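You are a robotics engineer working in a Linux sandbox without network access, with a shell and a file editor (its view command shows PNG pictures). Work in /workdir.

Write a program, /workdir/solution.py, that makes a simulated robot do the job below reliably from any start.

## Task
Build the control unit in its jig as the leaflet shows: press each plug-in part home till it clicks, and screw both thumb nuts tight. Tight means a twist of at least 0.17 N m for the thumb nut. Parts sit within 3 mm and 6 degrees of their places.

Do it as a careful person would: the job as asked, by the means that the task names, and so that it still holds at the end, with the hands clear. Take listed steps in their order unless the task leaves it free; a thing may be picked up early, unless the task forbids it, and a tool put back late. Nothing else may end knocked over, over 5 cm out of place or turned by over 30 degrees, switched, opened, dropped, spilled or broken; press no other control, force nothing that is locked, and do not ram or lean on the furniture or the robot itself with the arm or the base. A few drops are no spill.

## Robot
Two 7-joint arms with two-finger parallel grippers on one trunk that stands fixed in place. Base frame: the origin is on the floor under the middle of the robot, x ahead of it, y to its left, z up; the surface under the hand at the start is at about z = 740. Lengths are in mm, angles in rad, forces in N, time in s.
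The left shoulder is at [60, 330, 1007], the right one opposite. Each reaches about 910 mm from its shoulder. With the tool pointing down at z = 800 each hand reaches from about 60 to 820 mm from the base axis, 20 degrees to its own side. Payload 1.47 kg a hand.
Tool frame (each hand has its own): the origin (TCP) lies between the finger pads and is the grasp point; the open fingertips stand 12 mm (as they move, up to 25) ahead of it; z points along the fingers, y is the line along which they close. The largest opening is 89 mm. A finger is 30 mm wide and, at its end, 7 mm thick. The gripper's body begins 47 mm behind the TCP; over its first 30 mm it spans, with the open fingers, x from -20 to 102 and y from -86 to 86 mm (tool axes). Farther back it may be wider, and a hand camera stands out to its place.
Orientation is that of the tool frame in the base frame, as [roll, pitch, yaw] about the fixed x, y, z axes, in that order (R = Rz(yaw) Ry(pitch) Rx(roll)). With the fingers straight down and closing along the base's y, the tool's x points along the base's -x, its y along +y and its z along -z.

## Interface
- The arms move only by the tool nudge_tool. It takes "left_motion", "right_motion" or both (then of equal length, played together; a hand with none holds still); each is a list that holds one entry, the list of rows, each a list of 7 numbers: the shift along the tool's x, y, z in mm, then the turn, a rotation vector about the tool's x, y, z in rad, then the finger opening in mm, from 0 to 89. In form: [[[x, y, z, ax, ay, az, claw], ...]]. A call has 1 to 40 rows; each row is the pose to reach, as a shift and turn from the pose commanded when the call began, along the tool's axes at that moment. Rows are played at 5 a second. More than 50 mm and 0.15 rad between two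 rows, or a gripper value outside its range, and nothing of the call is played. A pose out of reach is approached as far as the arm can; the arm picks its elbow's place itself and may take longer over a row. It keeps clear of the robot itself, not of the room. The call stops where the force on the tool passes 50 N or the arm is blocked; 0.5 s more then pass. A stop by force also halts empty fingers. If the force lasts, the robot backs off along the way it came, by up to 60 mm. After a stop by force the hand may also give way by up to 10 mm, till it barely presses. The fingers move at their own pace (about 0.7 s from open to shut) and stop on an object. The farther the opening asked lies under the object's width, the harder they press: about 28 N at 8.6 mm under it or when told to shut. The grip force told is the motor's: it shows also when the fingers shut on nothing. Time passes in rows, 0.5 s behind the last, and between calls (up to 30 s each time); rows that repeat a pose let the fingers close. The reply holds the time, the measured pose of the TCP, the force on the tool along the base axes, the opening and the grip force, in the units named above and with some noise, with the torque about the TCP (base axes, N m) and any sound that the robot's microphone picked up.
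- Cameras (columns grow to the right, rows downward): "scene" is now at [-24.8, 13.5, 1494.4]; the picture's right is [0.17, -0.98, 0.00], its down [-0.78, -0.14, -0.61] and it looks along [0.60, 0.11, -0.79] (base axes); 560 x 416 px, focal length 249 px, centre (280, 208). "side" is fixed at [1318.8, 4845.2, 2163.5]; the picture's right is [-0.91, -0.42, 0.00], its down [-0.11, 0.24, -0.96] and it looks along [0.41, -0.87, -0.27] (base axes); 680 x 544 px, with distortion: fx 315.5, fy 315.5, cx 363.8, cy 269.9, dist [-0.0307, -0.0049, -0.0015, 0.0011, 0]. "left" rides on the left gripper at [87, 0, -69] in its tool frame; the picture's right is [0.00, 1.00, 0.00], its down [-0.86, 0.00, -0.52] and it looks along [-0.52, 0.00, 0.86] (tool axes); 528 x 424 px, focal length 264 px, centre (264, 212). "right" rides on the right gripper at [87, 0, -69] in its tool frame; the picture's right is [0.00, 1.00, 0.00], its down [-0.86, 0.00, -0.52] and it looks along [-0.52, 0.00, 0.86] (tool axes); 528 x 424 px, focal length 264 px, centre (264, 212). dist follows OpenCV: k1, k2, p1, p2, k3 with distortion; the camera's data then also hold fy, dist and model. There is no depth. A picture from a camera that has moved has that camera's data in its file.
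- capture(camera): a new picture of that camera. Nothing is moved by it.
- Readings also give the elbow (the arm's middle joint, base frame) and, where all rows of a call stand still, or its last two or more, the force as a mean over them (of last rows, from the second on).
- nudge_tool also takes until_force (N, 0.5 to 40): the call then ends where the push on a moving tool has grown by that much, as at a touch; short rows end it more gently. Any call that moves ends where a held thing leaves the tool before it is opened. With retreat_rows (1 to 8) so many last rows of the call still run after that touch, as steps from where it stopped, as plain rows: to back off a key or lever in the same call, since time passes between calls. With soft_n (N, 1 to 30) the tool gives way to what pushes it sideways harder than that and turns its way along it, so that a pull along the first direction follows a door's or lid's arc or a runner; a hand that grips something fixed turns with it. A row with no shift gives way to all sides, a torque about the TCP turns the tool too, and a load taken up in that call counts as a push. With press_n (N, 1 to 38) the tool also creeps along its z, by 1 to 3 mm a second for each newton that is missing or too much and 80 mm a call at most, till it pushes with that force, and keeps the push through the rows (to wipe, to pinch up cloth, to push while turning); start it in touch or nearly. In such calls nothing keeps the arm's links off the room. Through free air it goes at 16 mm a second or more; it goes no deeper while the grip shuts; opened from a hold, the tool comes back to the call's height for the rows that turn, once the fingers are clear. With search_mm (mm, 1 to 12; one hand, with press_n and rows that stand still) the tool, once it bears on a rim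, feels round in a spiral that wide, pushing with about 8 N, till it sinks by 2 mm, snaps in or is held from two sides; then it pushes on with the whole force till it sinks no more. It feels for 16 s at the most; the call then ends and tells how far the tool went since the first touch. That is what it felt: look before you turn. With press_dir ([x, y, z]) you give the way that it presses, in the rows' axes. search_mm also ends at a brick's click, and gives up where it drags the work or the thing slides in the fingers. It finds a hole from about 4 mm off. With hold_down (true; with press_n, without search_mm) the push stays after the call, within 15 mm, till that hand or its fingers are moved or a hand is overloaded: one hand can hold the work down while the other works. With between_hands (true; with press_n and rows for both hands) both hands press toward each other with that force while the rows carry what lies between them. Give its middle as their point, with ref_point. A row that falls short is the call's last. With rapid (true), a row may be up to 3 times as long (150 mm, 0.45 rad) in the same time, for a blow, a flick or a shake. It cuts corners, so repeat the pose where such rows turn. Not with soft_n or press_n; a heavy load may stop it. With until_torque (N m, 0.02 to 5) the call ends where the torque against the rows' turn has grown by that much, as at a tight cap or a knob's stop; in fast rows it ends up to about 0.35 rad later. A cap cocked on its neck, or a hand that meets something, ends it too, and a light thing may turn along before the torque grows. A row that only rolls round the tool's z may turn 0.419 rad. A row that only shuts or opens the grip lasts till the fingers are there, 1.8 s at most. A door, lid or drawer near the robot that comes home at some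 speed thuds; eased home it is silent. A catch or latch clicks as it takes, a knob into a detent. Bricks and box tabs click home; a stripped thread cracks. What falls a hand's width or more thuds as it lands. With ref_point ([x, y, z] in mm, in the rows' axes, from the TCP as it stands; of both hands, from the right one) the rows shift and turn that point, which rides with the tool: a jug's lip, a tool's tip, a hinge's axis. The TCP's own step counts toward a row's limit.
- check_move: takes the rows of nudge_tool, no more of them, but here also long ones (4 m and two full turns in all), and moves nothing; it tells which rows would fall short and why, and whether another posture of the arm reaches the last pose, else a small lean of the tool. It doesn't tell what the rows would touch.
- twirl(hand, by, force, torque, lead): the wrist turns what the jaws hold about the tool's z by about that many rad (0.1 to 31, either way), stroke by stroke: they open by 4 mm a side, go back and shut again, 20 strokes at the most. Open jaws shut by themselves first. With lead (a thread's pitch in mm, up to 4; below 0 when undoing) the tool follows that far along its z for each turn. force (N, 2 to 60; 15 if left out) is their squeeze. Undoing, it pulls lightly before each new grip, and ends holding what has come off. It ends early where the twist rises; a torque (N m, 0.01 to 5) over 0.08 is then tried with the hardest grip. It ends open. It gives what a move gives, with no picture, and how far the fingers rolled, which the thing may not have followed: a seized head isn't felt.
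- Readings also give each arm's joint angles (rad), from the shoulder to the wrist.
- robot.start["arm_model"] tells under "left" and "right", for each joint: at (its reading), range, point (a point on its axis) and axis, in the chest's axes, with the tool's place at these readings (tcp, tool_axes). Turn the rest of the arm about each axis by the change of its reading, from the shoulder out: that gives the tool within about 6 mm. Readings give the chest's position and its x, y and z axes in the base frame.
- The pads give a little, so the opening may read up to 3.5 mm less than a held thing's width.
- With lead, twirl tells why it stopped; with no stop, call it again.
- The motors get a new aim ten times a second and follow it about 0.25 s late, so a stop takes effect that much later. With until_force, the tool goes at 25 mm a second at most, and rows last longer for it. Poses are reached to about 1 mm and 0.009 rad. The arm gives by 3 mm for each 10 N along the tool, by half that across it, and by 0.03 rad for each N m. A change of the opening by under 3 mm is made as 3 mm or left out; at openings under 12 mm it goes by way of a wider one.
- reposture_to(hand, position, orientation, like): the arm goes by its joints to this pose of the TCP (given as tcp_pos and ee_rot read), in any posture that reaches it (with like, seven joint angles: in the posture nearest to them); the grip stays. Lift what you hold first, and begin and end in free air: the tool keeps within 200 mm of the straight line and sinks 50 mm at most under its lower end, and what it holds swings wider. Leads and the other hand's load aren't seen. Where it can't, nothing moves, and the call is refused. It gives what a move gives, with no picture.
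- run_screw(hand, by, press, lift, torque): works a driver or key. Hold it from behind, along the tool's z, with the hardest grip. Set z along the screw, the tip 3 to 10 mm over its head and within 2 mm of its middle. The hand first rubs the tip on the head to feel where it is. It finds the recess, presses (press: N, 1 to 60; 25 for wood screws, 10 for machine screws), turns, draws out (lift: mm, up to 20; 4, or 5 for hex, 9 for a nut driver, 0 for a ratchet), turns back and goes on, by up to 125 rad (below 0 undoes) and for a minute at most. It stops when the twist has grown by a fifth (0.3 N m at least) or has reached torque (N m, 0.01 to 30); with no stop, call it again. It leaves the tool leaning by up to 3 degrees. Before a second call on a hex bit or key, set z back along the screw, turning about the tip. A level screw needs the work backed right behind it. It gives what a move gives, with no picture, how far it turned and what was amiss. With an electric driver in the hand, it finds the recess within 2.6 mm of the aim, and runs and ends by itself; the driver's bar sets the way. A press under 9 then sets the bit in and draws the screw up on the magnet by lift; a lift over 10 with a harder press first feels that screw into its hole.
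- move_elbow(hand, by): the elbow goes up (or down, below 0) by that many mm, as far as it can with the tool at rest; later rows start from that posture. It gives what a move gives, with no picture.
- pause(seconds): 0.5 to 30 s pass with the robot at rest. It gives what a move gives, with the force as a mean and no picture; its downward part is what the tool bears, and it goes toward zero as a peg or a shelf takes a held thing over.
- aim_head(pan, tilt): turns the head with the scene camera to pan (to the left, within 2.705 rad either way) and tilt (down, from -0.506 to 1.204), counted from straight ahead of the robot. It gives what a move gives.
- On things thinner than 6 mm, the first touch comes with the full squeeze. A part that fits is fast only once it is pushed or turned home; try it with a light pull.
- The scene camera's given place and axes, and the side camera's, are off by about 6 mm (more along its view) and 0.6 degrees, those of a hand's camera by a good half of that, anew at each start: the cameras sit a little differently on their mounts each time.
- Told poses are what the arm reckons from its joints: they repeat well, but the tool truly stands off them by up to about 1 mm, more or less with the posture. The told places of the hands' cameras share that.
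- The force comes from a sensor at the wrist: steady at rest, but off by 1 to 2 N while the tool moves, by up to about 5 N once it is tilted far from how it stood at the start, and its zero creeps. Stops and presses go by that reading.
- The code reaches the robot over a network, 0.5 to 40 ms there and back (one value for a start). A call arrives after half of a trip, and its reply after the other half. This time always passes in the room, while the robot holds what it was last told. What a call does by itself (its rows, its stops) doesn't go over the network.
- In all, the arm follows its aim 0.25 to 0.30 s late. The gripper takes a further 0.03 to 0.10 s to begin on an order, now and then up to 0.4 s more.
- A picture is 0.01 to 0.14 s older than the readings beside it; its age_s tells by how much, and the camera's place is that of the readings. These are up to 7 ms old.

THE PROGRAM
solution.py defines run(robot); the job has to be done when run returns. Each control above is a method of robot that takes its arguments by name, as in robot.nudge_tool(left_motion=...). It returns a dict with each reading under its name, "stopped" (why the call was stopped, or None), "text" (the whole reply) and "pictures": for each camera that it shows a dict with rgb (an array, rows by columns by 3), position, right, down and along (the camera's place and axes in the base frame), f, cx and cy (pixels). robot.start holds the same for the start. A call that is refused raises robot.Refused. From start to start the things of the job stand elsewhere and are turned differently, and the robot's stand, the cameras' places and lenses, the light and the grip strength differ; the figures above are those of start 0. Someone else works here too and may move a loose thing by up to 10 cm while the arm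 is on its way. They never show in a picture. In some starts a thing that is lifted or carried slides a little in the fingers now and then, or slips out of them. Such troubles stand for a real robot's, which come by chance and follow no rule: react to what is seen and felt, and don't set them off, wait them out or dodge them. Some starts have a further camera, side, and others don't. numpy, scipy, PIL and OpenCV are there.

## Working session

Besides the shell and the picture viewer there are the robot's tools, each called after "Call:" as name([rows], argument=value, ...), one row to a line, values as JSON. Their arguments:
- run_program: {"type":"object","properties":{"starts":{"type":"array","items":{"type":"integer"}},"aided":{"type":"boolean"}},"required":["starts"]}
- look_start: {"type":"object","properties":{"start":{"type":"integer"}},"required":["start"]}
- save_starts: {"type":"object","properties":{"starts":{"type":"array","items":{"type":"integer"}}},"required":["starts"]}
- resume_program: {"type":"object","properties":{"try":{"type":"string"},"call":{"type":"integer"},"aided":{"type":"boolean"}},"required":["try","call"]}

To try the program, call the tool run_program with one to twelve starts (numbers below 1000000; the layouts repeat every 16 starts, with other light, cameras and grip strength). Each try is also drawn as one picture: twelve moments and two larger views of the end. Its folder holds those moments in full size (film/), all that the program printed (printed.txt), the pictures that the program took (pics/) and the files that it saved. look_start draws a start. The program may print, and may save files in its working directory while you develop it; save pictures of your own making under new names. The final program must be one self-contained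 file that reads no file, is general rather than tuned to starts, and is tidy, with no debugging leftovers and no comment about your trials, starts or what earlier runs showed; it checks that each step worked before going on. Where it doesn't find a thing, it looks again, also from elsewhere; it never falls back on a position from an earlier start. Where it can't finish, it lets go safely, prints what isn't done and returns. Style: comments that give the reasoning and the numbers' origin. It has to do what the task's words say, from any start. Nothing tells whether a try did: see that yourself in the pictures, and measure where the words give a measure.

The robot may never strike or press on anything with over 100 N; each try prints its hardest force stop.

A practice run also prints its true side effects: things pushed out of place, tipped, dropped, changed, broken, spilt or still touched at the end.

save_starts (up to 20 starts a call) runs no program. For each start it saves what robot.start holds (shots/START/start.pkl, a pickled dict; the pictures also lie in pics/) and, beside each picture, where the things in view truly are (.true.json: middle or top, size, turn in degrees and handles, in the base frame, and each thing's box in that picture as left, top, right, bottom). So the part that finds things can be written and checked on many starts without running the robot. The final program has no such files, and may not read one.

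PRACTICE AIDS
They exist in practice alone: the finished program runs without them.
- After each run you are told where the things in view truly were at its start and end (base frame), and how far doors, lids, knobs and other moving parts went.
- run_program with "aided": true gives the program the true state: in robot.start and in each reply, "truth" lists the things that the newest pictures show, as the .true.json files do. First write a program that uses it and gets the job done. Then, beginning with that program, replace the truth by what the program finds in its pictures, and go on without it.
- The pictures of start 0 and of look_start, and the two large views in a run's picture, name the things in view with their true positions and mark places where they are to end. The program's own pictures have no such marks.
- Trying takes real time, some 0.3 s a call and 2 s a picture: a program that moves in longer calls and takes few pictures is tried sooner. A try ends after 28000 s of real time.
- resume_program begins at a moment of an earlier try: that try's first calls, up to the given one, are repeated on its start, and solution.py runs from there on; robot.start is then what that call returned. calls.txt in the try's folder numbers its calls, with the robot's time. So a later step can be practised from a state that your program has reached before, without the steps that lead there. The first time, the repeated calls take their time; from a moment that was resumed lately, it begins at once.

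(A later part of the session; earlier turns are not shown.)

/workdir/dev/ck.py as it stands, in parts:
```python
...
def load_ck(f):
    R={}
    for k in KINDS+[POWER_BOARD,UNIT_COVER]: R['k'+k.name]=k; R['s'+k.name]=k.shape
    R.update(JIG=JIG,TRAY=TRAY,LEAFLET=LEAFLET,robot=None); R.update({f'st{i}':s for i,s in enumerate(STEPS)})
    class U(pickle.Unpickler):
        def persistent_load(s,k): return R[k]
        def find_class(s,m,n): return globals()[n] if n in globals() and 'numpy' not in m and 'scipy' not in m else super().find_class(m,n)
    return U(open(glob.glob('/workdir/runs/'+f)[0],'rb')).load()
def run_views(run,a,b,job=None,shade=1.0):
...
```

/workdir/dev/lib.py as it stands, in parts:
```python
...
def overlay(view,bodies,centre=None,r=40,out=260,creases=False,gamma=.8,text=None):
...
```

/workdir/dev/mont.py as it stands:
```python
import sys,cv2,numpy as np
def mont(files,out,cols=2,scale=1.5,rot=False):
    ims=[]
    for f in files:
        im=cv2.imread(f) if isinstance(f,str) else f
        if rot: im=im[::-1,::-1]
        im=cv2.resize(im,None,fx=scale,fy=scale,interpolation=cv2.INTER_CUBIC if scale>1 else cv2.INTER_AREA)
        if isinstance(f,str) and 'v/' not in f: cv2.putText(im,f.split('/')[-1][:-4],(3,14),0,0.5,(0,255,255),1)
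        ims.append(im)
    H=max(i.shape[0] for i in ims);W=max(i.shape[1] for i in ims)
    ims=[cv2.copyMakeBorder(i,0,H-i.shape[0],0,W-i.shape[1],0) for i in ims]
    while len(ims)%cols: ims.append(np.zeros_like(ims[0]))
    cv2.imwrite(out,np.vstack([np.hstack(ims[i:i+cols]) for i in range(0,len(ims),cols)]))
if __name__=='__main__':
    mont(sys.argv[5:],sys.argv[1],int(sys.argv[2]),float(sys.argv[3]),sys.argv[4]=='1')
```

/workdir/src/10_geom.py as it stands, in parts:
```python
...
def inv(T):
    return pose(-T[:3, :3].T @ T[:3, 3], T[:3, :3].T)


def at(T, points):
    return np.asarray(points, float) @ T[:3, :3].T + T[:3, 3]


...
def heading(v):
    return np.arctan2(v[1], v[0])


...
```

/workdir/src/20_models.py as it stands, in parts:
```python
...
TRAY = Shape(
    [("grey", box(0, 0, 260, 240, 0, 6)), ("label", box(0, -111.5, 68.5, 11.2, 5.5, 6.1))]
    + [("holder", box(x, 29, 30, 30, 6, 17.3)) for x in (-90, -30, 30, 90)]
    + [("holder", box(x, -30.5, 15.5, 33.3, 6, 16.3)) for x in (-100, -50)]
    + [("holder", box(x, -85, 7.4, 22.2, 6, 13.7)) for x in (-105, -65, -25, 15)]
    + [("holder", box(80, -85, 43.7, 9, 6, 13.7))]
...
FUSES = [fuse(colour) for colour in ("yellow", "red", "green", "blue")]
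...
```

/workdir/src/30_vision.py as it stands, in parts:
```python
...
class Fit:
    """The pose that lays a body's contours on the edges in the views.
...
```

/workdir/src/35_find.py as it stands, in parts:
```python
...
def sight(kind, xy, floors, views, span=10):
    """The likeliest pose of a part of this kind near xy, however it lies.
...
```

View /workdir/v/m.png

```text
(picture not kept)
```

```bash
cd /workdir; cat dev/lib.py | head -90; cat dev/ck.py; cat dev/sub.py; cat dev/tail_dev.py; cat dev/s_all.py
```

```text
import glob,os,pickle,sys,time,json
for _f in sorted(glob.glob('/workdir/src/*.py')):
    exec(compile(open(_f).read(),_f,'exec'))
sys.path.insert(0,'/workdir/dev')
from mont import mont
np.set_printoptions(suppress=True,precision=2,linewidth=170)
def told_cam(p): return pose(p['position'],Rotation.from_matrix(np.array([p['right'],p['down'],p['along']]).T).as_matrix())
def told_tool(r,h): return pose(r[h+'_tcp_pos'],Rotation.from_euler('xyz',r[h+'_ee_rot']).as_matrix())
def overlay(view,bodies,centre=None,r=40,out=260,creases=False,gamma=.8,text=None):
    if centre is None: c=view.size/2; rx,ry=view.size/2; s=out/(2*rx)
    else: c=view.pixels(np.asarray(centre,float)); rx=ry=r; s=out/(2*r)
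    M=np.array([[s,0,-(c[0]-rx)*s],[0,s,-(c[1]-ry)*s]])
    im=cv2.warpAffine((255*(view.raw[...,::-1]/255.)**gamma).astype(np.uint8),M,(int(2*rx*s),int(2*ry*s)),flags=cv2.INTER_CUBIC)
    for sh,T in bodies:
        P,_,_=outline(sh,T,view,4/s,creases)
        for u in view.pixels(P):
            x,y=np.round(M@[*u,1]).astype(int)
            if 0<=x<im.shape[1]-1 and 0<=y<im.shape[0]: im[y,x:x+1]=(255,0,255) if im[y,x].mean()>110 else (0,255,0)
    if text: cv2.putText(im,text,(2,11),0,0.38,(0,255,255),1)
    return im
def refine_shape(make,p0,groups,creases=False,its=6,reach=(3,2,2,1.5,1.5,1.5),sig=1.0,verbose=True):
    """make(p)->Shape or func(view); groups: list of [T,views,slack]; joint Gauss-Newton on sizes and poses."""
    names=list(p0); p=np.array([p0[k] for k in names],float); pi=p.copy()
    for it in range(its):
        cache={}
        def shapes(v):
            key=getattr(v,'key',None)
            if key not in cache:
                mk=lambda q:(make(dict(zip(names,q))) if key is None else make(dict(zip(names,q)),key))
                base=mk(p); S=Shape(base); dv=[(np.vstack([c for _,c in mk(p+.01*np.eye(len(p))[i])])-S.points)/.01 for i in range(len(p))]
                cache[key]=S,np.array(dv)
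            return cache[key]
        H=np.eye(len(p))/sig**2; g=-(p-pi)/sig**2; sup=[]
        for G in groups:
            T,views,slack=G[:3]
            F=Fit(shapes(views[0])[0],T,views,slack,(reach[it],reach[it]),2.0,creases); G[0]=T=F.T; sup.append(F.support)
            A=[];B=[];O=[];W=[]
            for v in views:
                S,dv=shapes(v); P,N,own=outline(S,T,v,2.0,creases)
                if len(P)<3: continue
                J,o,w=edge_rows(S,T,v,at(T,S.middle),reach[it],2.0,creases)
                L=at(inv(T),P); a,b=S.edges[:,0],S.edges[:,1]; ab=b-a
                t=np.clip(((L@ab.T)-(a*ab).sum(1))/(ab**2).sum(1),0,1)
                d2=(L**2).sum(1)[:,None]-2*L@a.T+(a**2).sum(1)-2*t*((L@ab.T)-(a*ab).sum(1))+t*t*(ab**2).sum(1)
                d2+=((own[:,None]>=0)&(own[:,None]!=S.owners))*9
                e=d2.argmin(1); t=t[np.arange(len(e)),e][:,None]
                so=np.repeat(np.arange(len(S.corners)),[len(c) for c in S.corners])
                ue,back=np.unique(e,return_inverse=True)
                idx=lambda q:(norm(q[ue][:,None]-S.points)+(so!=S.owners[ue][:,None])).argmin(1)[back]
                D=dv[:,idx(a)]*(1-t)+dv[:,idx(b)]*t
                A.append(np.einsum('knj,nj->nk',D,J[:,:3]@T[:3,:3]));B.append(J);O.append(o);W.append(w/(1+(o/(.4*reach[it]))**2)**2)
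            if not A: continue
            A,B,O,W=map(np.concatenate,(A,B,O,W))
            Hb=np.linalg.inv(B.T@(B*W[:,None])+np.diag(1/np.square(slack))); AB=A.T@(B*W[:,None])
            H+=A.T@(A*W[:,None])-AB@Hb@AB.T; g+=A.T@(W*O)-AB@Hb@(B.T@(W*O))
        p+=np.linalg.solve(H,g)*1.3
    sd=np.sqrt(np.diag(np.linalg.inv(H)))
    if verbose: print(' '.join(f'{k}={v:.2f}'+('?' if s>.25 else '') for k,v,s in zip(names,p,sd)),'| support',np.round(sup,2))
    return dict(zip(names,p))
def load_old(run,ba=False):
    """Views of an early data set, with finger-calibrated cameras."""
    D=pickle.load(open(f'/workdir/runs/{run}/data.pkl','rb')); V=[]; gaps={}
    pics=[e for e in D['pics'] if e['cam']!='scene']
    for h in ('left','right'):
        for e,g in zip([e for e in pics if e['cam']==h and e['tag']=='finger'],(88.9,60.1,29.9,12.1)): e['g']=g
    for e in pics: e.setdefault('g',e['read'].get(e['cam']+'_finger_gap',60.1))
    for k,h in enumerate(('left','right')):
        E=[e for e in pics if e['cam']==h]; M=CAMERA
        if ba: d=pickle.load(open(f'/workdir/runs/{run}/ba.pkl','rb'))[0]; M=CAMERA@pose(d[k,:3],turn(d[k,3:6]))
        C=E[:6] if 'small' not in E[0]['tag'] else E[-6:]
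        F=Fit([fingers(e['g']) for e in C],np.eye(4),[View(e['pic'],M,[(knuckles(e['g']),np.eye(4))]) for e in C],[9,9,9]+([1e-5]*3 if ba else [.005,1e-5,.005]),(14,10,6,4,2,1.5))
        M=inv(F.T)@M
        for e in E:
            tool=told_cam(e['pic'])@inv(CAMERA); v=View(e['pic'],tool@M,[(fingers(e['g']),tool),(knuckles(e['g']),tool)]); v.tag=e['tag']; v.hand=h; v.tool=tool; v.e=e; V.append(v)
    return D,V
def ortho_dev(v,F,z,ext,s=3):
    xs=np.arange(ext[0],ext[1],1/s); ys=np.arange(ext[3],ext[2],-1/s); G=np.stack(np.meshgrid(xs,ys),-1)
    u=v.pixels(at(F,np.dstack([G,np.full(G.shape[:2],z)]))).astype(np.float32)
    im=cv2.remap(np.ascontiguousarray(v.raw[...,::-1]),u,None,cv2.INTER_CUBIC); im=(255*(im/255.)**.75).astype(np.uint8)
    for x in range(int(np.ceil(ext[0]/20))*20,int(ext[1]),20):
        cv2.putText(im,str(x),(int((x-ext[0])*s)-10,10),0,.33,(0,255,255),1)
        for y in range(int(np.ceil(ext[2]/20))*20,int(ext[3]),20):
            cv2.drawMarker(im,(int((x-ext[0])*s),int((ext[3]-y)*s)),(255,0,255),0,5)
            cv2.putText(im,str(y),(0,int((ext[3]-y)*s)+4),0,.33,(0,255,255),1)
    return im
def load_survey(s):
    D=pickle.load(open(glob.glob(f'/workdir/runs/00[789]_start{s}/data.pkl')[0],'rb')); D['bench']=Bench()
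    A=D['arms']={h:Arm(None,h,dict(D['start'],left_finger_gap=80.,right_finger_gap=80.),D['bench']) for h in ('left','right')}
    mk=lambda e,a:View(e['picture'],e['tool']@a.mount,[(fingers(e['gap']),e['tool']),(knuckles(e['gap']),e['tool'])],e['gain'])
    V={h:A[h].calibrate([mk(e,A[h]) for e in D['views'][h]]) for h in A}
from lib import *
def load_ck(f):
    R={}
    for k in KINDS+[POWER_BOARD,UNIT_COVER]: R['k'+k.name]=k; R['s'+k.name]=k.shape
    R.update(JIG=JIG,TRAY=TRAY,LEAFLET=LEAFLET,robot=None); R.update({f'st{i}':s for i,s in enumerate(STEPS)})
    class U(pickle.Unpickler):
        def persistent_load(s,k): return R[k]
        def find_class(s,m,n): return globals()[n] if n in globals() and 'numpy' not in m and 'scipy' not in m else super().find_class(m,n)
    return U(open(glob.glob('/workdir/runs/'+f)[0],'rb')).load()
def run_views(run,a,b,job=None,shade=1.0):
    job=job or load_ck(run+'/ck_*survey*'); gaps={'left':80.,'right':80.}; out=[]
    F=iter(sorted((f[:-4] for f in glob.glob(f'/workdir/runs/{run}/pics/*.png') if '/000_' not in f),key=lambda f:int(f.split('/')[-1].split('_')[0])))
    for l in open(f'/workdir/runs/{run}/replies.txt'):
        w=l.split(); n=int(w[0])
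        if w[2]=='REFUSED': continue
        g=l.split('gap=')[1].split()[0]
        if g!='None': gaps[w[3]]=max(0,float(g))
        if w[2]=='capture': f=next(F,None)
        if w[2]=='capture' and a<=n<=b:
            h=w[3]; assert h in f; p=json.load(open(f+'.json')); p['rgb']=cv2.imread(f+'.png')[...,::-1].copy()
            arm=getattr(job,h); tool=told_cam(p)@inv(CAMERA); v=View(p,tool@arm.mount,[(fingers(gaps[h]),tool),(knuckles(gaps[h]),tool)],arm.gain,shade); v.n=n; v.h=h; out.append(v)
    return out
import re
KK={k.name:k for k in KINDS+[POWER_BOARD,UNIT_COVER]}
def takes(pat,name):
    for d in sorted(glob.glob('/workdir/runs/'+pat)):
        run=os.path.basename(d); L=open(d+'/log.txt').read().split('\n'); job=load_ck(run+'/ck_*')
        for i,l in enumerate(L):
            m=re.match(r'\[(\d+)\] take (.*) (left|right) cost ([\d.]+) rating (\S+)',l)
            if not m or not re.search(name,m[2]): continue
            n=int(m[1]); views,Ts,arms=load_note(run,f'{n:04d}_take'); a=arms[m[3]=='right']; o=arms[m[3]!='right']; arm=getattr(job,m[3]); M=views[1].T@inv(a[0]@arm.mount)
            for v in views: v.blockers=[(f(x[1]),T) for x,T in ((a,v.T@inv(arm.mount)),(o,M@o[0])) for f in (fingers,knuckles)]
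            yield run[-2:],n,KK[m[2]],float(m[4]),Ts[0],views
def sub(f,a,b):
    s=open(f).read(); assert s.count(a)==1,(f,a[:80],s.count(a)); open(f,'w').write(s.replace(a,b))
def cut(f,a,b,new):
    s=open(f).read(); assert s.count(a)==1,(f,a,s.count(a)); i=s.index(a); k=s.index(b,i+1) if b else len(s); open(f,'w').write(s[:i]+new+s[k:])


import sys, pickle, time, os, json, re, traceback
_G={}
def _reg():
    R={}
    for k in KINDS+[POWER_BOARD,UNIT_COVER]: R['k'+k.name]=k; R['s'+k.name]=k.shape
    R.update(JIG=JIG,TRAY=TRAY,LEAFLET=LEAFLET,robot=_G['robot']); R.update({f'st{i}':s for i,s in enumerate(STEPS)}); return R
def save(job,name):
    ids={id(v):k for k,v in _reg().items()}
    class P(pickle.Pickler):
        def persistent_id(s,o): return ids.get(id(o))
    job.left.readings.pop('pictures',None)
    keep=job.shifts,job.askew; job.shifts=job.askew=None; P(open(f'ck_{_G["n"]}_{name}.pkl','wb')).dump(job); job.shifts,job.askew=keep
def load(f):
    class U(pickle.Unpickler):
        def persistent_load(s,k): return _reg()[k]
        def find_class(s,m,n): return globals()[n] if n in globals() and 'numpy' not in m and 'scipy' not in m else super().find_class(m,n)
    return U(open(f,'rb')).load()
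def overlay(view,bodies,centre,r,out,text):
    c=view.pixels(centre); s=out/(2*r); M=np.array([[s,0,-(c[0]-r)*s],[0,s,-(c[1]-r)*s]])
    im=cv2.warpAffine((255*(view.raw[...,::-1]/255.)**.8).astype(np.uint8),M,(out,out),flags=cv2.INTER_CUBIC)
    for i,(sh,T) in enumerate(bodies):
        for u in view.pixels(outline(sh,T,view.behind(bodies[:i]),4/s,sh.radius>90)[0]):
            x,y=np.round(M@[*u,1]).astype(int)
            if 0<=x<out and 0<=y<out: im[y,x]=(255,0,255) if im[y,x].mean()>110 else (0,255,0)
    cv2.putText(im,text,(2,11),0,0.38,(0,255,255),1); return im
def note(*a,show=None):
    print(f'[{_G["n"]}]',*[round(float(x),2) if isinstance(x,(float,np.floating)) else np.round(x,3 if abs(x).max()<.1 else 1) if isinstance(x,np.ndarray) else x for x in a])
    if show:
        sh,T=show[1][0]; os.makedirs('v',exist_ok=True)
        for i,v in enumerate(show[0]):
            big=sh.radius>90; tag=f'{_G["n"]:04d}_{a[0].split()[0]}{i}'
            cv2.imwrite(f'v/{tag}.png',overlay(v,show[1],v.T[:3,3]+v.T[:3,2]*99 if big else at(T,sh.middle),264 if big else 75,600 if big else 300,tag))
        pickle.dump(([dict(picture=v.picture,T=v.T,gain=v.gain) for v in show[0]],[T for _,T in show[1]],[(a.tool,a.gap,a.load and a.load.name,a.grip) for a in _G['job'].arms]),open(f'v/{tag}.pkl','wb'))
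class Spy:
    def __init__(s,r): s.r=r; s.start=r.start; s.Refused=r.Refused
    def __getattr__(s,name):
        def f(**k):
            _G['n']+=1
            try: rep=getattr(s.r,name)(**k)
            except s.Refused as e: _G['calls'].write(f'{_G["n"]} {name} REFUSED {e}\n'); raise
            h=k.get('hand') or k.get('camera') or ('left' if 'left_motion' in k else 'right')
            known=('text','pictures','truth','time_s','chest position','chest axes','head pan, tilt')
            other={q:v for q,v in rep.items() if q not in known and not q.startswith(('left','right','taken','stops so','stopped in')) and v is not None}
            o={q:v for q,v in k.items() if q not in('hand','camera','left_motion','right_motion','position','orientation','like')}
            _G['calls'].write(f'{_G["n"]} t={rep.get("time_s")} {name} {h} {len(k.get(h+"_motion",[[]])[0])} {o} p={rep.get(h+"_tcp_pos")} F={rep.get(h+"_contact_force")} M={rep.get(h+"_torque")} gap={rep.get(h+"_finger_gap")} g={rep.get(h+"_grasp_force")} {other}\n')
            _G['texts'].write(f'--- {_G["n"]}\n'+'\n'.join(l for l in rep['text'].split('\n') if not l.startswith(('left','right','chest','head','time_s')))+'\n')
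            if name=='capture' and rep.get('truth'): _G['truth'].write(f'{_G["n"]} '+json.dumps(rep['truth'])+'\n')
            return rep
        return f
def run(robot):
    cfg=json.load(open('/workdir/dev/cfg.json')); out=sys.stdout; sys.stdout=open('log.txt','w',buffering=1); t0=time.time()
    np.set_printoptions(suppress=True,precision=3,linewidth=170)
    _G.update(n=0,robot=Spy(robot),calls=open('replies.txt','w',buffering=1),texts=open('texts.txt','w',buffering=1),truth=open('truth.txt','w',buffering=1))
    sys.modules.setdefault(Job.__module__,type(sys)('m')).__dict__.update({k:v for k,v in globals().items() if isinstance(v,type) and v.__module__==Job.__module__})
    try:
        if robot.start.get('time_s',1)>0:
            job=_G['job']=load(cfg['ck']); job.left.readings.update(robot.start); job.shifts,job.askew=itertools.cycle(SHIFTS),itertools.cycle(ASKEW); _G['n']=int(cfg['ck'].split('ck_')[1].split('_')[0])
        else:
            job=_G['job']=Job(_G['robot'])
        exec(open('/workdir/dev/'+cfg.get('scripts',{}).get(os.getcwd().split('start')[-1].split('_')[0],cfg['script'])).read(),globals(),dict(job=job,cfg=cfg))
    except Exception: traceback.print_exc(file=sys.stdout); out.write(traceback.format_exc()[-90:])
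    print('real',time.time()-t0); out.write(f'done {_G["job"].done}\n')
if not job.bench.large:
    job.survey(); save(job,'survey')
def fit(job,step,old=Job.fit):
    save(job,f'held{job.done}'); old(job,step)
Job.fit=fit
for i in cfg.get('steps',{}).get(os.getcwd().split('start')[-1].split('_')[0],range(cfg['until'])):
    if i>=job.done:
        job.done=i; job.do(STEPS[i]); job.done+=1; save(job,f'done{job.done}')
job.stand_clear()
```

```bash
cd /workdir && W=150 dev/lg 018_start58 61 385 | head -60; cat > dev/tt <<'E'
#!/usr/bin/env python3
import ast,sys
run,a,b,*names=sys.argv[1:]
last=None
for l in open(f'/workdir/runs/{run}/truth.txt'):
    n=int(l.split()[0])
    if int(a)<=n<=int(b):
        d=ast.literal_eval(l[l.index('['):])
        o=[(t['name'],[round(c) for c in t['centre']],t.get('yaw'),t.get('tilt')) for t in d if any(x in t['name'] for x in names)]
        if o and o!=last: print(n,*o); last=o
E
chmod +x dev/tt; dev/tt 018_start58 50 385 copper | head -30
```

```text
[71] take copper block right cost 1.35 rating 0.88 moved [0.2 0.2 0.3] [0. 0 0.002]
[72] felt 0.0 3 3.9
[74] set down copper block [560. -224. 755.6]
[92] take copper block right cost 1.45 rating 0.65 moved [-0.3 -0.5 -0.1] [0. 0 -0.005]
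[93] felt 0.0 3 4.01
[95] set down copper block [560. -224. 755.7]
[111] take copper block right cost 1.45 rating 0.75 moved [-1.3 -0.2 1.] [0. 0 0.003]
[112] felt 0.0 3 3.76
[114] set down copper block [560. -224. 754.9]
[128] take copper block right cost 1.63 rating 0.77 moved [0 0.2 0.1] [0 0 0.002]
[129] felt 0.0 3 4.57
[131] set down copper block [560. -224. 754.7]
copper block: the copper block doesn't come to lie well
[147] take copper block right cost 1.22 rating 0.87 moved [-0.2 0.2 0.4] [0 0 -0.001]
[148] felt 0.0 3 3.64
[150] set down copper block [560. -224. 755.7]
[168] take copper block right cost 1.65 rating 0.8 moved [-0.8 0.5 -0.1] [0. 0 -0.002]
[169] felt 0.0 3 4.09
[171] set down copper block [560. -224. 755.5]
[189] take copper block right cost 1.65 rating 0.79 moved [-0.6 0.6 -0.6] [0. 0 -0.003]
[190] felt 0.0 3 4.12
[192] set down copper block [560. -224. 755.9]
[210] take copper block right cost 1.97 rating 0.76 moved [-1.3 -0.2 0.2] [0 0 0.002]
[211] felt 0.0 3 4.1
[213] set down copper block [560. -224. 755.1]
copper block: the copper block doesn't come to lie well
[231] take copper block right cost 1.72 rating 0.8 moved [-0.7 -0.2 -0.4] [0 0 -0.005]
[232] felt 0.0 3 3.91
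[234] set down copper block [560. -224. 755.8]
[252] take copper block right cost 3.36 rating 0.83 moved [0.6 0.3 -0.4] [0 0 0.002]
[253] felt 0.0 3 4.45
[255] set down copper block [560. -224. 755.2]
[271] take copper block right cost 3.01 rating 0.78 moved [-0.1 0.2 0.6] [0 0 -0.002]
[272] felt 0.0 3 3.6
[274] set down copper block [560. -224. 755.7]
[292] take copper block right cost 3.36 rating 0.84 moved [0 0.4 0.4] [0 0 -0.003]
[293] felt 0.0 3 3.82
[295] set down copper block [560. -224. 755.5]
copper block: the copper block doesn't come to lie well
[311] take copper block right cost 3.45 rating 0.82 moved [0.4 0.1 0.1] [0 0 -0.001]
[312] felt 0.0 3 4.47
[314] set down copper block [560. -224. 755.]
[330] take copper block right cost 1.4 rating 0.91 moved [-1.4 -0.7 1.5] [0 0 -0.008]
[332] felt 0.0 3 3.57
[334] set down copper block [560. -224. 754.4]
[352] take copper block left cost 2.98 rating 0.73 moved [0.3 0 0.2] [0 0 0.005]
[353] felt 0.0 3 3.98
[355] set down copper block [648. 328. 749.5]
[371] take copper block left cost 1.75 rating 0.69 moved [-1.3 -0.5 0.4] [0 0 -0.001]
[372] felt 0.0 0 2.95
[380] held copper block [8.7 4.4 8.6 3.5 4.4 1.9] [-0.2 0 -0.4] [0 0.027 0.]
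[382] lowered [0. -0.3 1.7]
[385] after copper block 0.73 [1.5 0.3 -0.]
53 ('copper block', [688, -246, 750], -90.0, 0)
84 ('copper block', [560, -225, 750], -138.0, 0)
122 ('copper block', [561, -225, 750], -138.0, 0)
141 ('copper block', [561, -225, 750], 132.0, 0)
160 ('copper block', [560, -225, 750], 42.0, 0)
181 ('copper block', [561, -225, 750], -138.0, 0)
202 ('copper block', [560, -225, 750], 42.0, 0)
223 ('copper block', [560, -226, 750], 132.0, 0)
244 ('copper block', [560, -226, 750], -138.0, 0)
263 ('copper block', [560, -225, 750], 132.0, 0)
284 ('copper block', [561, -225, 750], 42.0, 0)
305 ('copper block', [560, -225, 750], -48.0, 0)
324 ('copper block', [560, -225, 750], -122.0, 0)
342 ('copper block', [561, -226, 750], -138.0, 0)
365 ('copper block', [648, 328, 744], -90.0, 0)
378 ('copper block', [561, 150, 806], -90.0, 0)
380 ('copper block', [611, 149, 771], -90.0, 0)
385 ('copper block', [611, 150, 756], -90.0, 0)
```

```bash
cd /workdir && W=170 dev/lg 018_start59 1680 1704 | head -12; W=200 dev/rp 018_start59 1696 1704; dev/tt 018_start59 1660 1704 cover; echo; W=170 dev/lg 018_start64 975 1030 | head -24;  W=170 dev/rp 018_start64 986 1003; dev/tt 018_start64 975 1177 cover | head -20
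```

```text
[1684] held spacer [6.7 6.3 5.1 4.2 3. 3.7] [-0.1 0 -0.4] [0 0.006 -0.]
[1687] lowered [0.3 -0.4 0.2]
[1690] after spacer 0.66 [0.1 0.1 0.]
[1696] settle 0.47 [630.7 562.5 741.8]
[1700] take cover left cost 1.24 rating 0.75 moved [-0.6 -0.3 -1.6] [0. 0.007 -0.004]
[1701] felt 0.0 0 45.47
cover: the cover doesn't come free
KeyError: <<run_path>.Shape object at 0x7f13c2224050>
real 3998.0196964740753
1697 t=2645.5 left 8 p=[578.3,578.4,854.3] F=[-0.2,0.7,0.3] gap=88.8 g=0.0
1699 t=2647.3 left 6 p=[625.6,563.2,818.8] F=[-0.1,0.6,0.4] gap=88.8 g=0.0
1701 t=2649.4 left 7 {uf: 6} p=[625.1,563.8,800.5] F=[-0.1,0.9,0.7] gap=88.8 g=0.1
1702 t=2650.4 left 1 p=[624.9,564.0,800.5] F=[-0.5,0.6,1.2] gap=80.0 g=26.8
1703 t=2652.1 left 5 {uf: 15} p=[625.5,564.1,820.6] F=[-0.2,0.8,0.3] gap=70.0 g=0.1 {row 5: the held thing left the tool; the commanded pose is now the measured one'}
1704 t=2653.3 left 1 p=[625.5,564.1,820.6] F=[-0.3,0.9,0.3] gap=88.8 g=0.1
1669 ('unit cover', [629, 563, 769], 73.0, 0)

[980] settle 0.56 [748. 615.5 741.9]
[984] take cover left cost 2.23 rating 0.87 moved [-0.5 -0.3 -1.5] [0 0.006 -0.002]
[985] felt 0.0 0 44.82
[993] held cover [7.6 7.5 5.5 7.4 5.4 7.3] [-1.5 0 0.7] [0 -0.006 0.001]
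[996] lowered [0.4 -0.2 3.1]
[997] bear 9 {'search_mm': 3} [-0.4 0 1.5] [569.7 297.9 830.8] 13
[998] bear 1 {} [0. 0 -0.4] [569.7 297.9 830.8] 13
[999] searched [-2. -2.1 -0.7]
[1002] after cover 0.61 [-2.3 -1.4 -0.]
cover: it isn't home
[1006] settle 0.19 [550.3 292.9 740.8]
[1011] take cover left cost 2.81 rating 0.05 moved [-4.3 -2.8 -3.5] [-0.001 0 0.003]
cover: the cover is no longer where it was
[1017] settle 0.17 [551.6 283.8 740.8]
[1022] take cover left cost 4.76 rating 0.11 moved [-3.4 -1.4 -1.4] [0 0 -0.009]
cover: the cover is no longer where it was
[1028] settle 0.12 [551.7 282.7 740.7]
986 t=1458.0 left 1 p=[757.2,618.5,804.9] F=[0.2,0.2,1.3] gap=79.9 g=27.0
987 t=1459.5 left 5 {uf: 15} p=[757.1,618.2,824.6] F=[-0.3,0.1,-1.9] gap=79.9 g=26.8
988 t=1461.4 left 3 p=[757.0,618.4,909.0] F=[-0.3,0.0,-1.7] gap=79.9 g=26.3
989 t=1464.6 reposture_to left 0 p=[524.4,299.6,910.1] F=[-0.3,0.2,-1.8] gap=79.9 g=26.6
990 t=1465.5 left 2 p=[523.9,299.8,888.0] F=[-0.4,0.1,-1.9] gap=79.9 g=26.2
992 t=1467.2 left 6 p=[572.3,300.3,865.9] F=[-0.4,0.1,-2.0] gap=79.9 g=27.4
994 t=1468.7 left 3 p=[573.7,300.3,845.5] F=[-0.5,0.3,-1.7] gap=79.9 g=26.4
995 t=1470.8 left 8 {uf: 5} p=[573.3,300.0,838.4] F=[-1.0,0.1,-1.7] gap=79.9 g=26.0
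996 t=1472.4 left 5 {uf: 8} p=[573.6,299.6,834.1] F=[-2.1,0.2,1.2] gap=79.9 g=26.1 {row 5: TOUCH}
997 t=1482.2 left 8 {'press_n': 9,'search_mm': 3} p=[570.1,298.0,830.5] F=[-0.4,0.0,1.5] gap=79.9 g=26.5 {row 8: it sank and bears again,or is held from two sides; the co
998 t=1484.3 left 8 {'press_n': 1} p=[570.1,298.0,830.5] F=[0.0,0.0,-0.4] gap=79.9 g=26.6
999 t=1485.0 left 1 {uf: 8} p=[570.1,298.0,830.5] F=[-0.1,0.0,-0.1] gap=79.9 g=26.6
1000 t=1485.9 left 1 p=[569.9,298.2,829.3] F=[-0.3,0.1,0.2] gap=85.7 g=0.1
1001 t=1487.1 left 3 p=[569.7,298.1,855.1] F=[-0.4,0.1,0.1] gap=85.7 g=0.1
1003 t=1488.7 left 5 p=[500.2,240.6,914.0] F=[-0.2,0.2,-0.1] gap=79.6 g=0.0
978 ('unit cover', [747, 615, 769], -73.0, 0)
991 ('unit cover', [512, 300, 852], -90.0, 1)
993 ('unit cover', [560, 300, 830], -90.0, 1)
1002 ('unit cover', [558, 298, 795], -90.0, 0)
1097 ('unit cover', [560, 298, 795], -90.0, 0)
1104 ('unit cover', [559, 298, 795], -90.0, 0)
1108 ('unit cover', [558, 299, 795], -90.0, 0)
1119 ('unit cover', [561, 298, 795], -90.0, 0)
1126 ('unit cover', [560, 298, 795], -90.0, 0)
1133 ('unit cover', [561, 298, 795], -90.0, 0)
1140 ('unit cover', [559, 298, 795], -90.0, 0)
1144 ('unit cover', [558, 299, 795], -90.0, 0)
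1155 ('unit cover', [560, 300, 795], -90.0, 0)
1162 ('unit cover', [558, 300, 795], -90.0, 0)
1166 ('unit cover', [559, 300, 795], -90.0, 0)
```

```bash
cd /workdir && W=170 dev/lg 018_start60 700 780 | head -24; dev/tt 018_start60 1 892 "blue" | head -12; W=170 dev/rp 018_start60 720 727;  W=170 dev/rp 018_start60 742 747; W=170 dev/rp 018_start60 888 900; python dev/mont.py v/m.png 4 1 0 runs/018_start60/v/07{2,4,5,7}*take*.png
```

```text
[705] held green fuse [-0.1 -1.9 0 -2.1 -4.1 -1.9] [0.2 0 -0.6] [0 0 -0.]
[707] lowered [0.5 0.1 6.6]
[708] bear 9 {'search_mm': 2} [-2.1 3.8 8.2] [516.5 323.4 805.1] 9
[709] bear 1 {} [0.8 3.9 0.] [515.8 323.3 805.2] 9
[710] bear 10 {} [-0.7 3.2 9.8] [515.6 323.2 805.1] 9
[711] bear 18 {} [-2.1 5.3 18.5] [515.3 323.1 801.7] 10
[712] bear 1 {} [-1.5 4.1 2.5] [515.7 323.1 801.7] 10
[712] pressed 0.26 True
[715] after green fuse 0.43 [-0.5 0.5 0.]
[725] take blue fuse left cost 6.88 rating 0.62 moved [-0.2 -0.8 1.3] [0. 0 0.02]
[726] felt 2.16 3 6.68
blue fuse: the left hand didn't get the blue fuse
blue fuse: no hand can get at the blue fuse
[745] take blue fuse left cost 10.95 rating 0.13 moved [-0.1 -0.5 1.2] [0. 0 -0.002]
[746] felt 6.71 3 10.67
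blue fuse: the fingers met something on their way to the blue fuse
blue fuse: no hand can get at the blue fuse
[759] take blue fuse left cost 13.09 rating 0.2 moved [0.1 -0.5 0.7] [0 0 0.007]
[760] felt 6.96 3 10.55
blue fuse: the fingers met something on their way to the blue fuse
[774] take blue fuse right cost 10.94 rating 0.72 moved [-2.5 -0.1 -0.3] [0 0 0.011]
[776] felt 11.45 3 15.27
blue fuse: the fingers met something on their way to the blue fuse
5 ('blue fuse', [502, 81, 748], -26.0, 90)
18 ('blue capacitor', [404, 288, 749], 35.0, 90) ('blue capacitor', [447, -87, 755], -171.0, 90)
24 ('blue fuse', [502, 81, 748], -26.0, 90) ('blue capacitor', [404, 288, 749], 35.0, 90)
28 ('blue fuse', [502, 81, 748], -26.0, 90) ('blue capacitor', [404, 288, 749], 35.0, 90) ('blue capacitor', [447, -87, 755], -171.0, 90)
32 ('blue fuse', [502, 81, 748], -26.0, 90) ('blue capacitor', [404, 288, 749], 35.0, 90)
34 ('blue fuse', [502, 81, 748], -26.0, 90)
39 ('blue capacitor', [404, 288, 749], 35.0, 90) ('blue capacitor', [447, -87, 755], -171.0, 90)
43 ('blue fuse', [502, 81, 748], -26.0, 90) ('blue capacitor', [404, 288, 749], 35.0, 90) ('blue capacitor', [447, -87, 755], -171.0, 90)
47 ('blue fuse', [502, 81, 748], -26.0, 90) ('blue capacitor', [404, 288, 749], 35.0, 90)
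61 ('blue fuse', [502, 81, 748], -26.0, 90)
165 ('blue fuse', [502, 81, 748], -26.0, 90) ('blue capacitor', [404, 288, 749], 35.0, 90)
167 ('blue fuse', [502, 81, 748], -26.0, 90)
720 t=1042.0 left 3 p=[404.2,162.8,909.2] F=[-0.1,-0.5,-0.5] gap=80.0 g=0.0
721 t=1044.0 reposture_to left 0 p=[467.9,85.2,909.6] F=[0.2,-0.8,-0.2] gap=80.0 g=0.0
722 t=1045.3 left 4 p=[468.3,84.9,844.7] F=[-0.1,-0.5,-0.2] gap=35.6 g=0.1
724 t=1047.1 left 6 p=[498.2,82.2,792.2] F=[-0.1,-0.5,-0.2] gap=35.6 g=0.1
726 t=1049.9 left 10 {uf: 4} p=[490.8,83.6,775.2] F=[-0.2,-0.1,0.3] gap=35.2 g=0.0 {row 10: TOUCH}
727 t=1050.8 left 1 p=[490.4,83.0,775.9] F=[-1.0,-1.9,1.1] gap=9.2 g=1.2
742 t=1077.4 left 5 p=[486.6,121.7,814.8] F=[0.0,-0.8,-0.7] gap=29.7 g=0.1
744 t=1079.2 left 6 p=[504.6,70.7,786.7] F=[0.0,-0.7,-0.6] gap=29.7 g=0.0
746 t=1081.2 left 9 {uf: 4} p=[505.7,70.1,778.1] F=[-0.5,-0.8,0.8] gap=29.7 g=0.1 {row 7: TOUCH}
747 t=1084.1 left 12 {uf: 20} p=[500.4,76.0,837.4] F=[0.0,-0.7,-0.8] gap=29.7 g=0.0
888 t=1306.3 left 5 p=[520.6,125.6,817.0] F=[-0.1,-0.8,-0.3] gap=31.5 g=0.0
890 t=1308.1 left 6 p=[505.1,77.5,782.8] F=[-0.3,-0.8,0.1] gap=31.5 g=0.2
892 t=1309.4 left 9 {uf: 4} p=[505.7,77.3,780.5] F=[-1.4,-1.3,1.1] gap=31.3 g=0.0 {row 3: TOUCH}
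```

View /workdir/v/m.png

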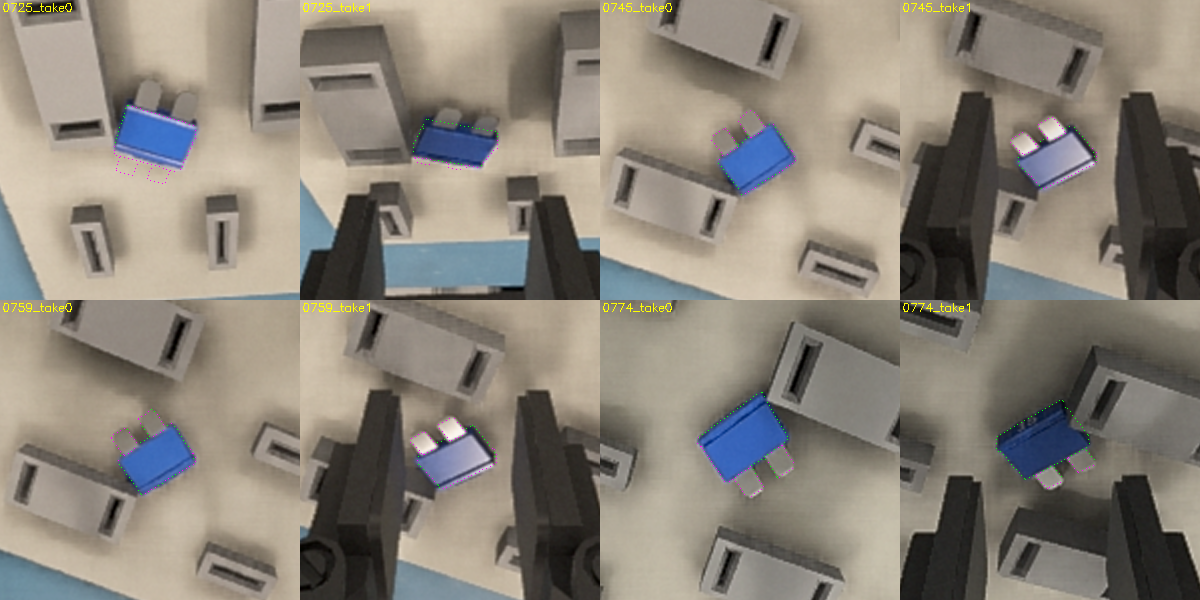

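```bash
cd /workdir && sed -n 90,130p dev/lib.py; dev/tt 018_start60 715 892 "blue fuse" | head -12; cat > /tmp/a.py <<'E'
import sys; sys.path.insert(0,'/workdir/dev')
from ck import *
job=load_ck('018_start60/ck_715*'); T0=job.bench.large[TRAY]
print(T0[:3,3],heading(T0[:3,0]))
ims=[]
for a,b in ((716,720),(723,725),(743,745),(757,759),(772,774),(889,891)):
    V=run_views('018_start60',a,b,job)
    f=Fit(TRAY,T0,V,(3,3,3,1e-3,1e-3,0.01),(8,6,4,2,1.5),3,True)
    p=np.array([502,81,748.]); d=at(f.T@inv(T0),p)-p
    s=sight(FUSES[3],p[:2],np.array([746.,746]),V)
    print(a,V[0].h,len(V),round(f.support,2),d,'fuse',s.middle,'in tray',at(inv(f.T),at(s.T,-6*Z)),(inv(f.T)@s.T)[:3,2],round(s.rating,2))
    ims.append(overlay(V[0],[(TRAY,f.T),(s.kind.shape,s.T)],p,80,400,True))
cv2.imwrite('/workdir/v/m.png',np.vstack([np.hstack(ims[:3]),np.hstack(ims[3:])]))
E
python /tmp/a.py
```

```text
    V={h:A[h].calibrate([mk(e,A[h]) for e in D['views'][h]]) for h in A}
    V['leaf']=[mk(e,A['left']) for e in D['views']['leaf']]
    return D,V
def load_note(run,tag):
    f=sorted(glob.glob(f'/workdir/runs/{run}/v/{tag}*.pkl'))[-1]; V,Ts,arms=pickle.load(open(f,'rb')); out=[]
    for e in V:
        a=min(arms,key=lambda a:norm(at(a[0],CAMERA[:3,3])-e['T'][:3,3]))
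        out.append(View(e['picture'],e['T'],[(fingers(a[1]),a[0]),(knuckles(a[1]),a[0])] if e is V[-1] else [],e['gain'],HAND_SHADE))
    return out,Ts,arms
717 ('blue fuse', [502, 82, 748], -24.0, 90)
733 ('blue fuse', [505, 82, 748], -49.0, 90)
864 ('blue fuse', [508, 83, 748], -47.0, 90)
[548.95  -1.79 740.  ] -1.5726521954685282
716 left 2 0.35 [-0.22  2.34  0.29] fuse [501.33  81.13 748.56] in tray [-81.93 -50.71   8.35] [-0.41 -0.91  0.  ] 0.65
723 left 2 0.27 [-0.59  2.58  1.08] fuse [500.37  81.75 748.49] in tray [-82.24 -51.34   7.5 ] [-0.39 -0.92  0.  ] 0.64
743 left 2 0.34 [1.22 4.65 0.02] fuse [503.63  83.24 748.56] in tray [-82.3  -49.53   8.62] [-0.57 -0.82  0.  ] 0.4
757 left 2 0.19 [0.6  3.1  0.84] fuse [503.64  83.81 748.54] in tray [-84.46 -48.9    7.79] [-0.58 -0.81  0.  ] 0.41
772 right 2 0.32 [ 1.84  2.31 -0.74] fuse [504.39  79.78 748.45] in tray [-81.24 -49.33   9.28] [-0.59 -0.81  0.  ] 0.77
889 left 2 0.23 [2.79 1.94 0.56] fuse [507.7   84.47 748.58] in tray [-86.17 -47.16   8.1 ] [-0.54 -0.84  0.  ] 0.72
```

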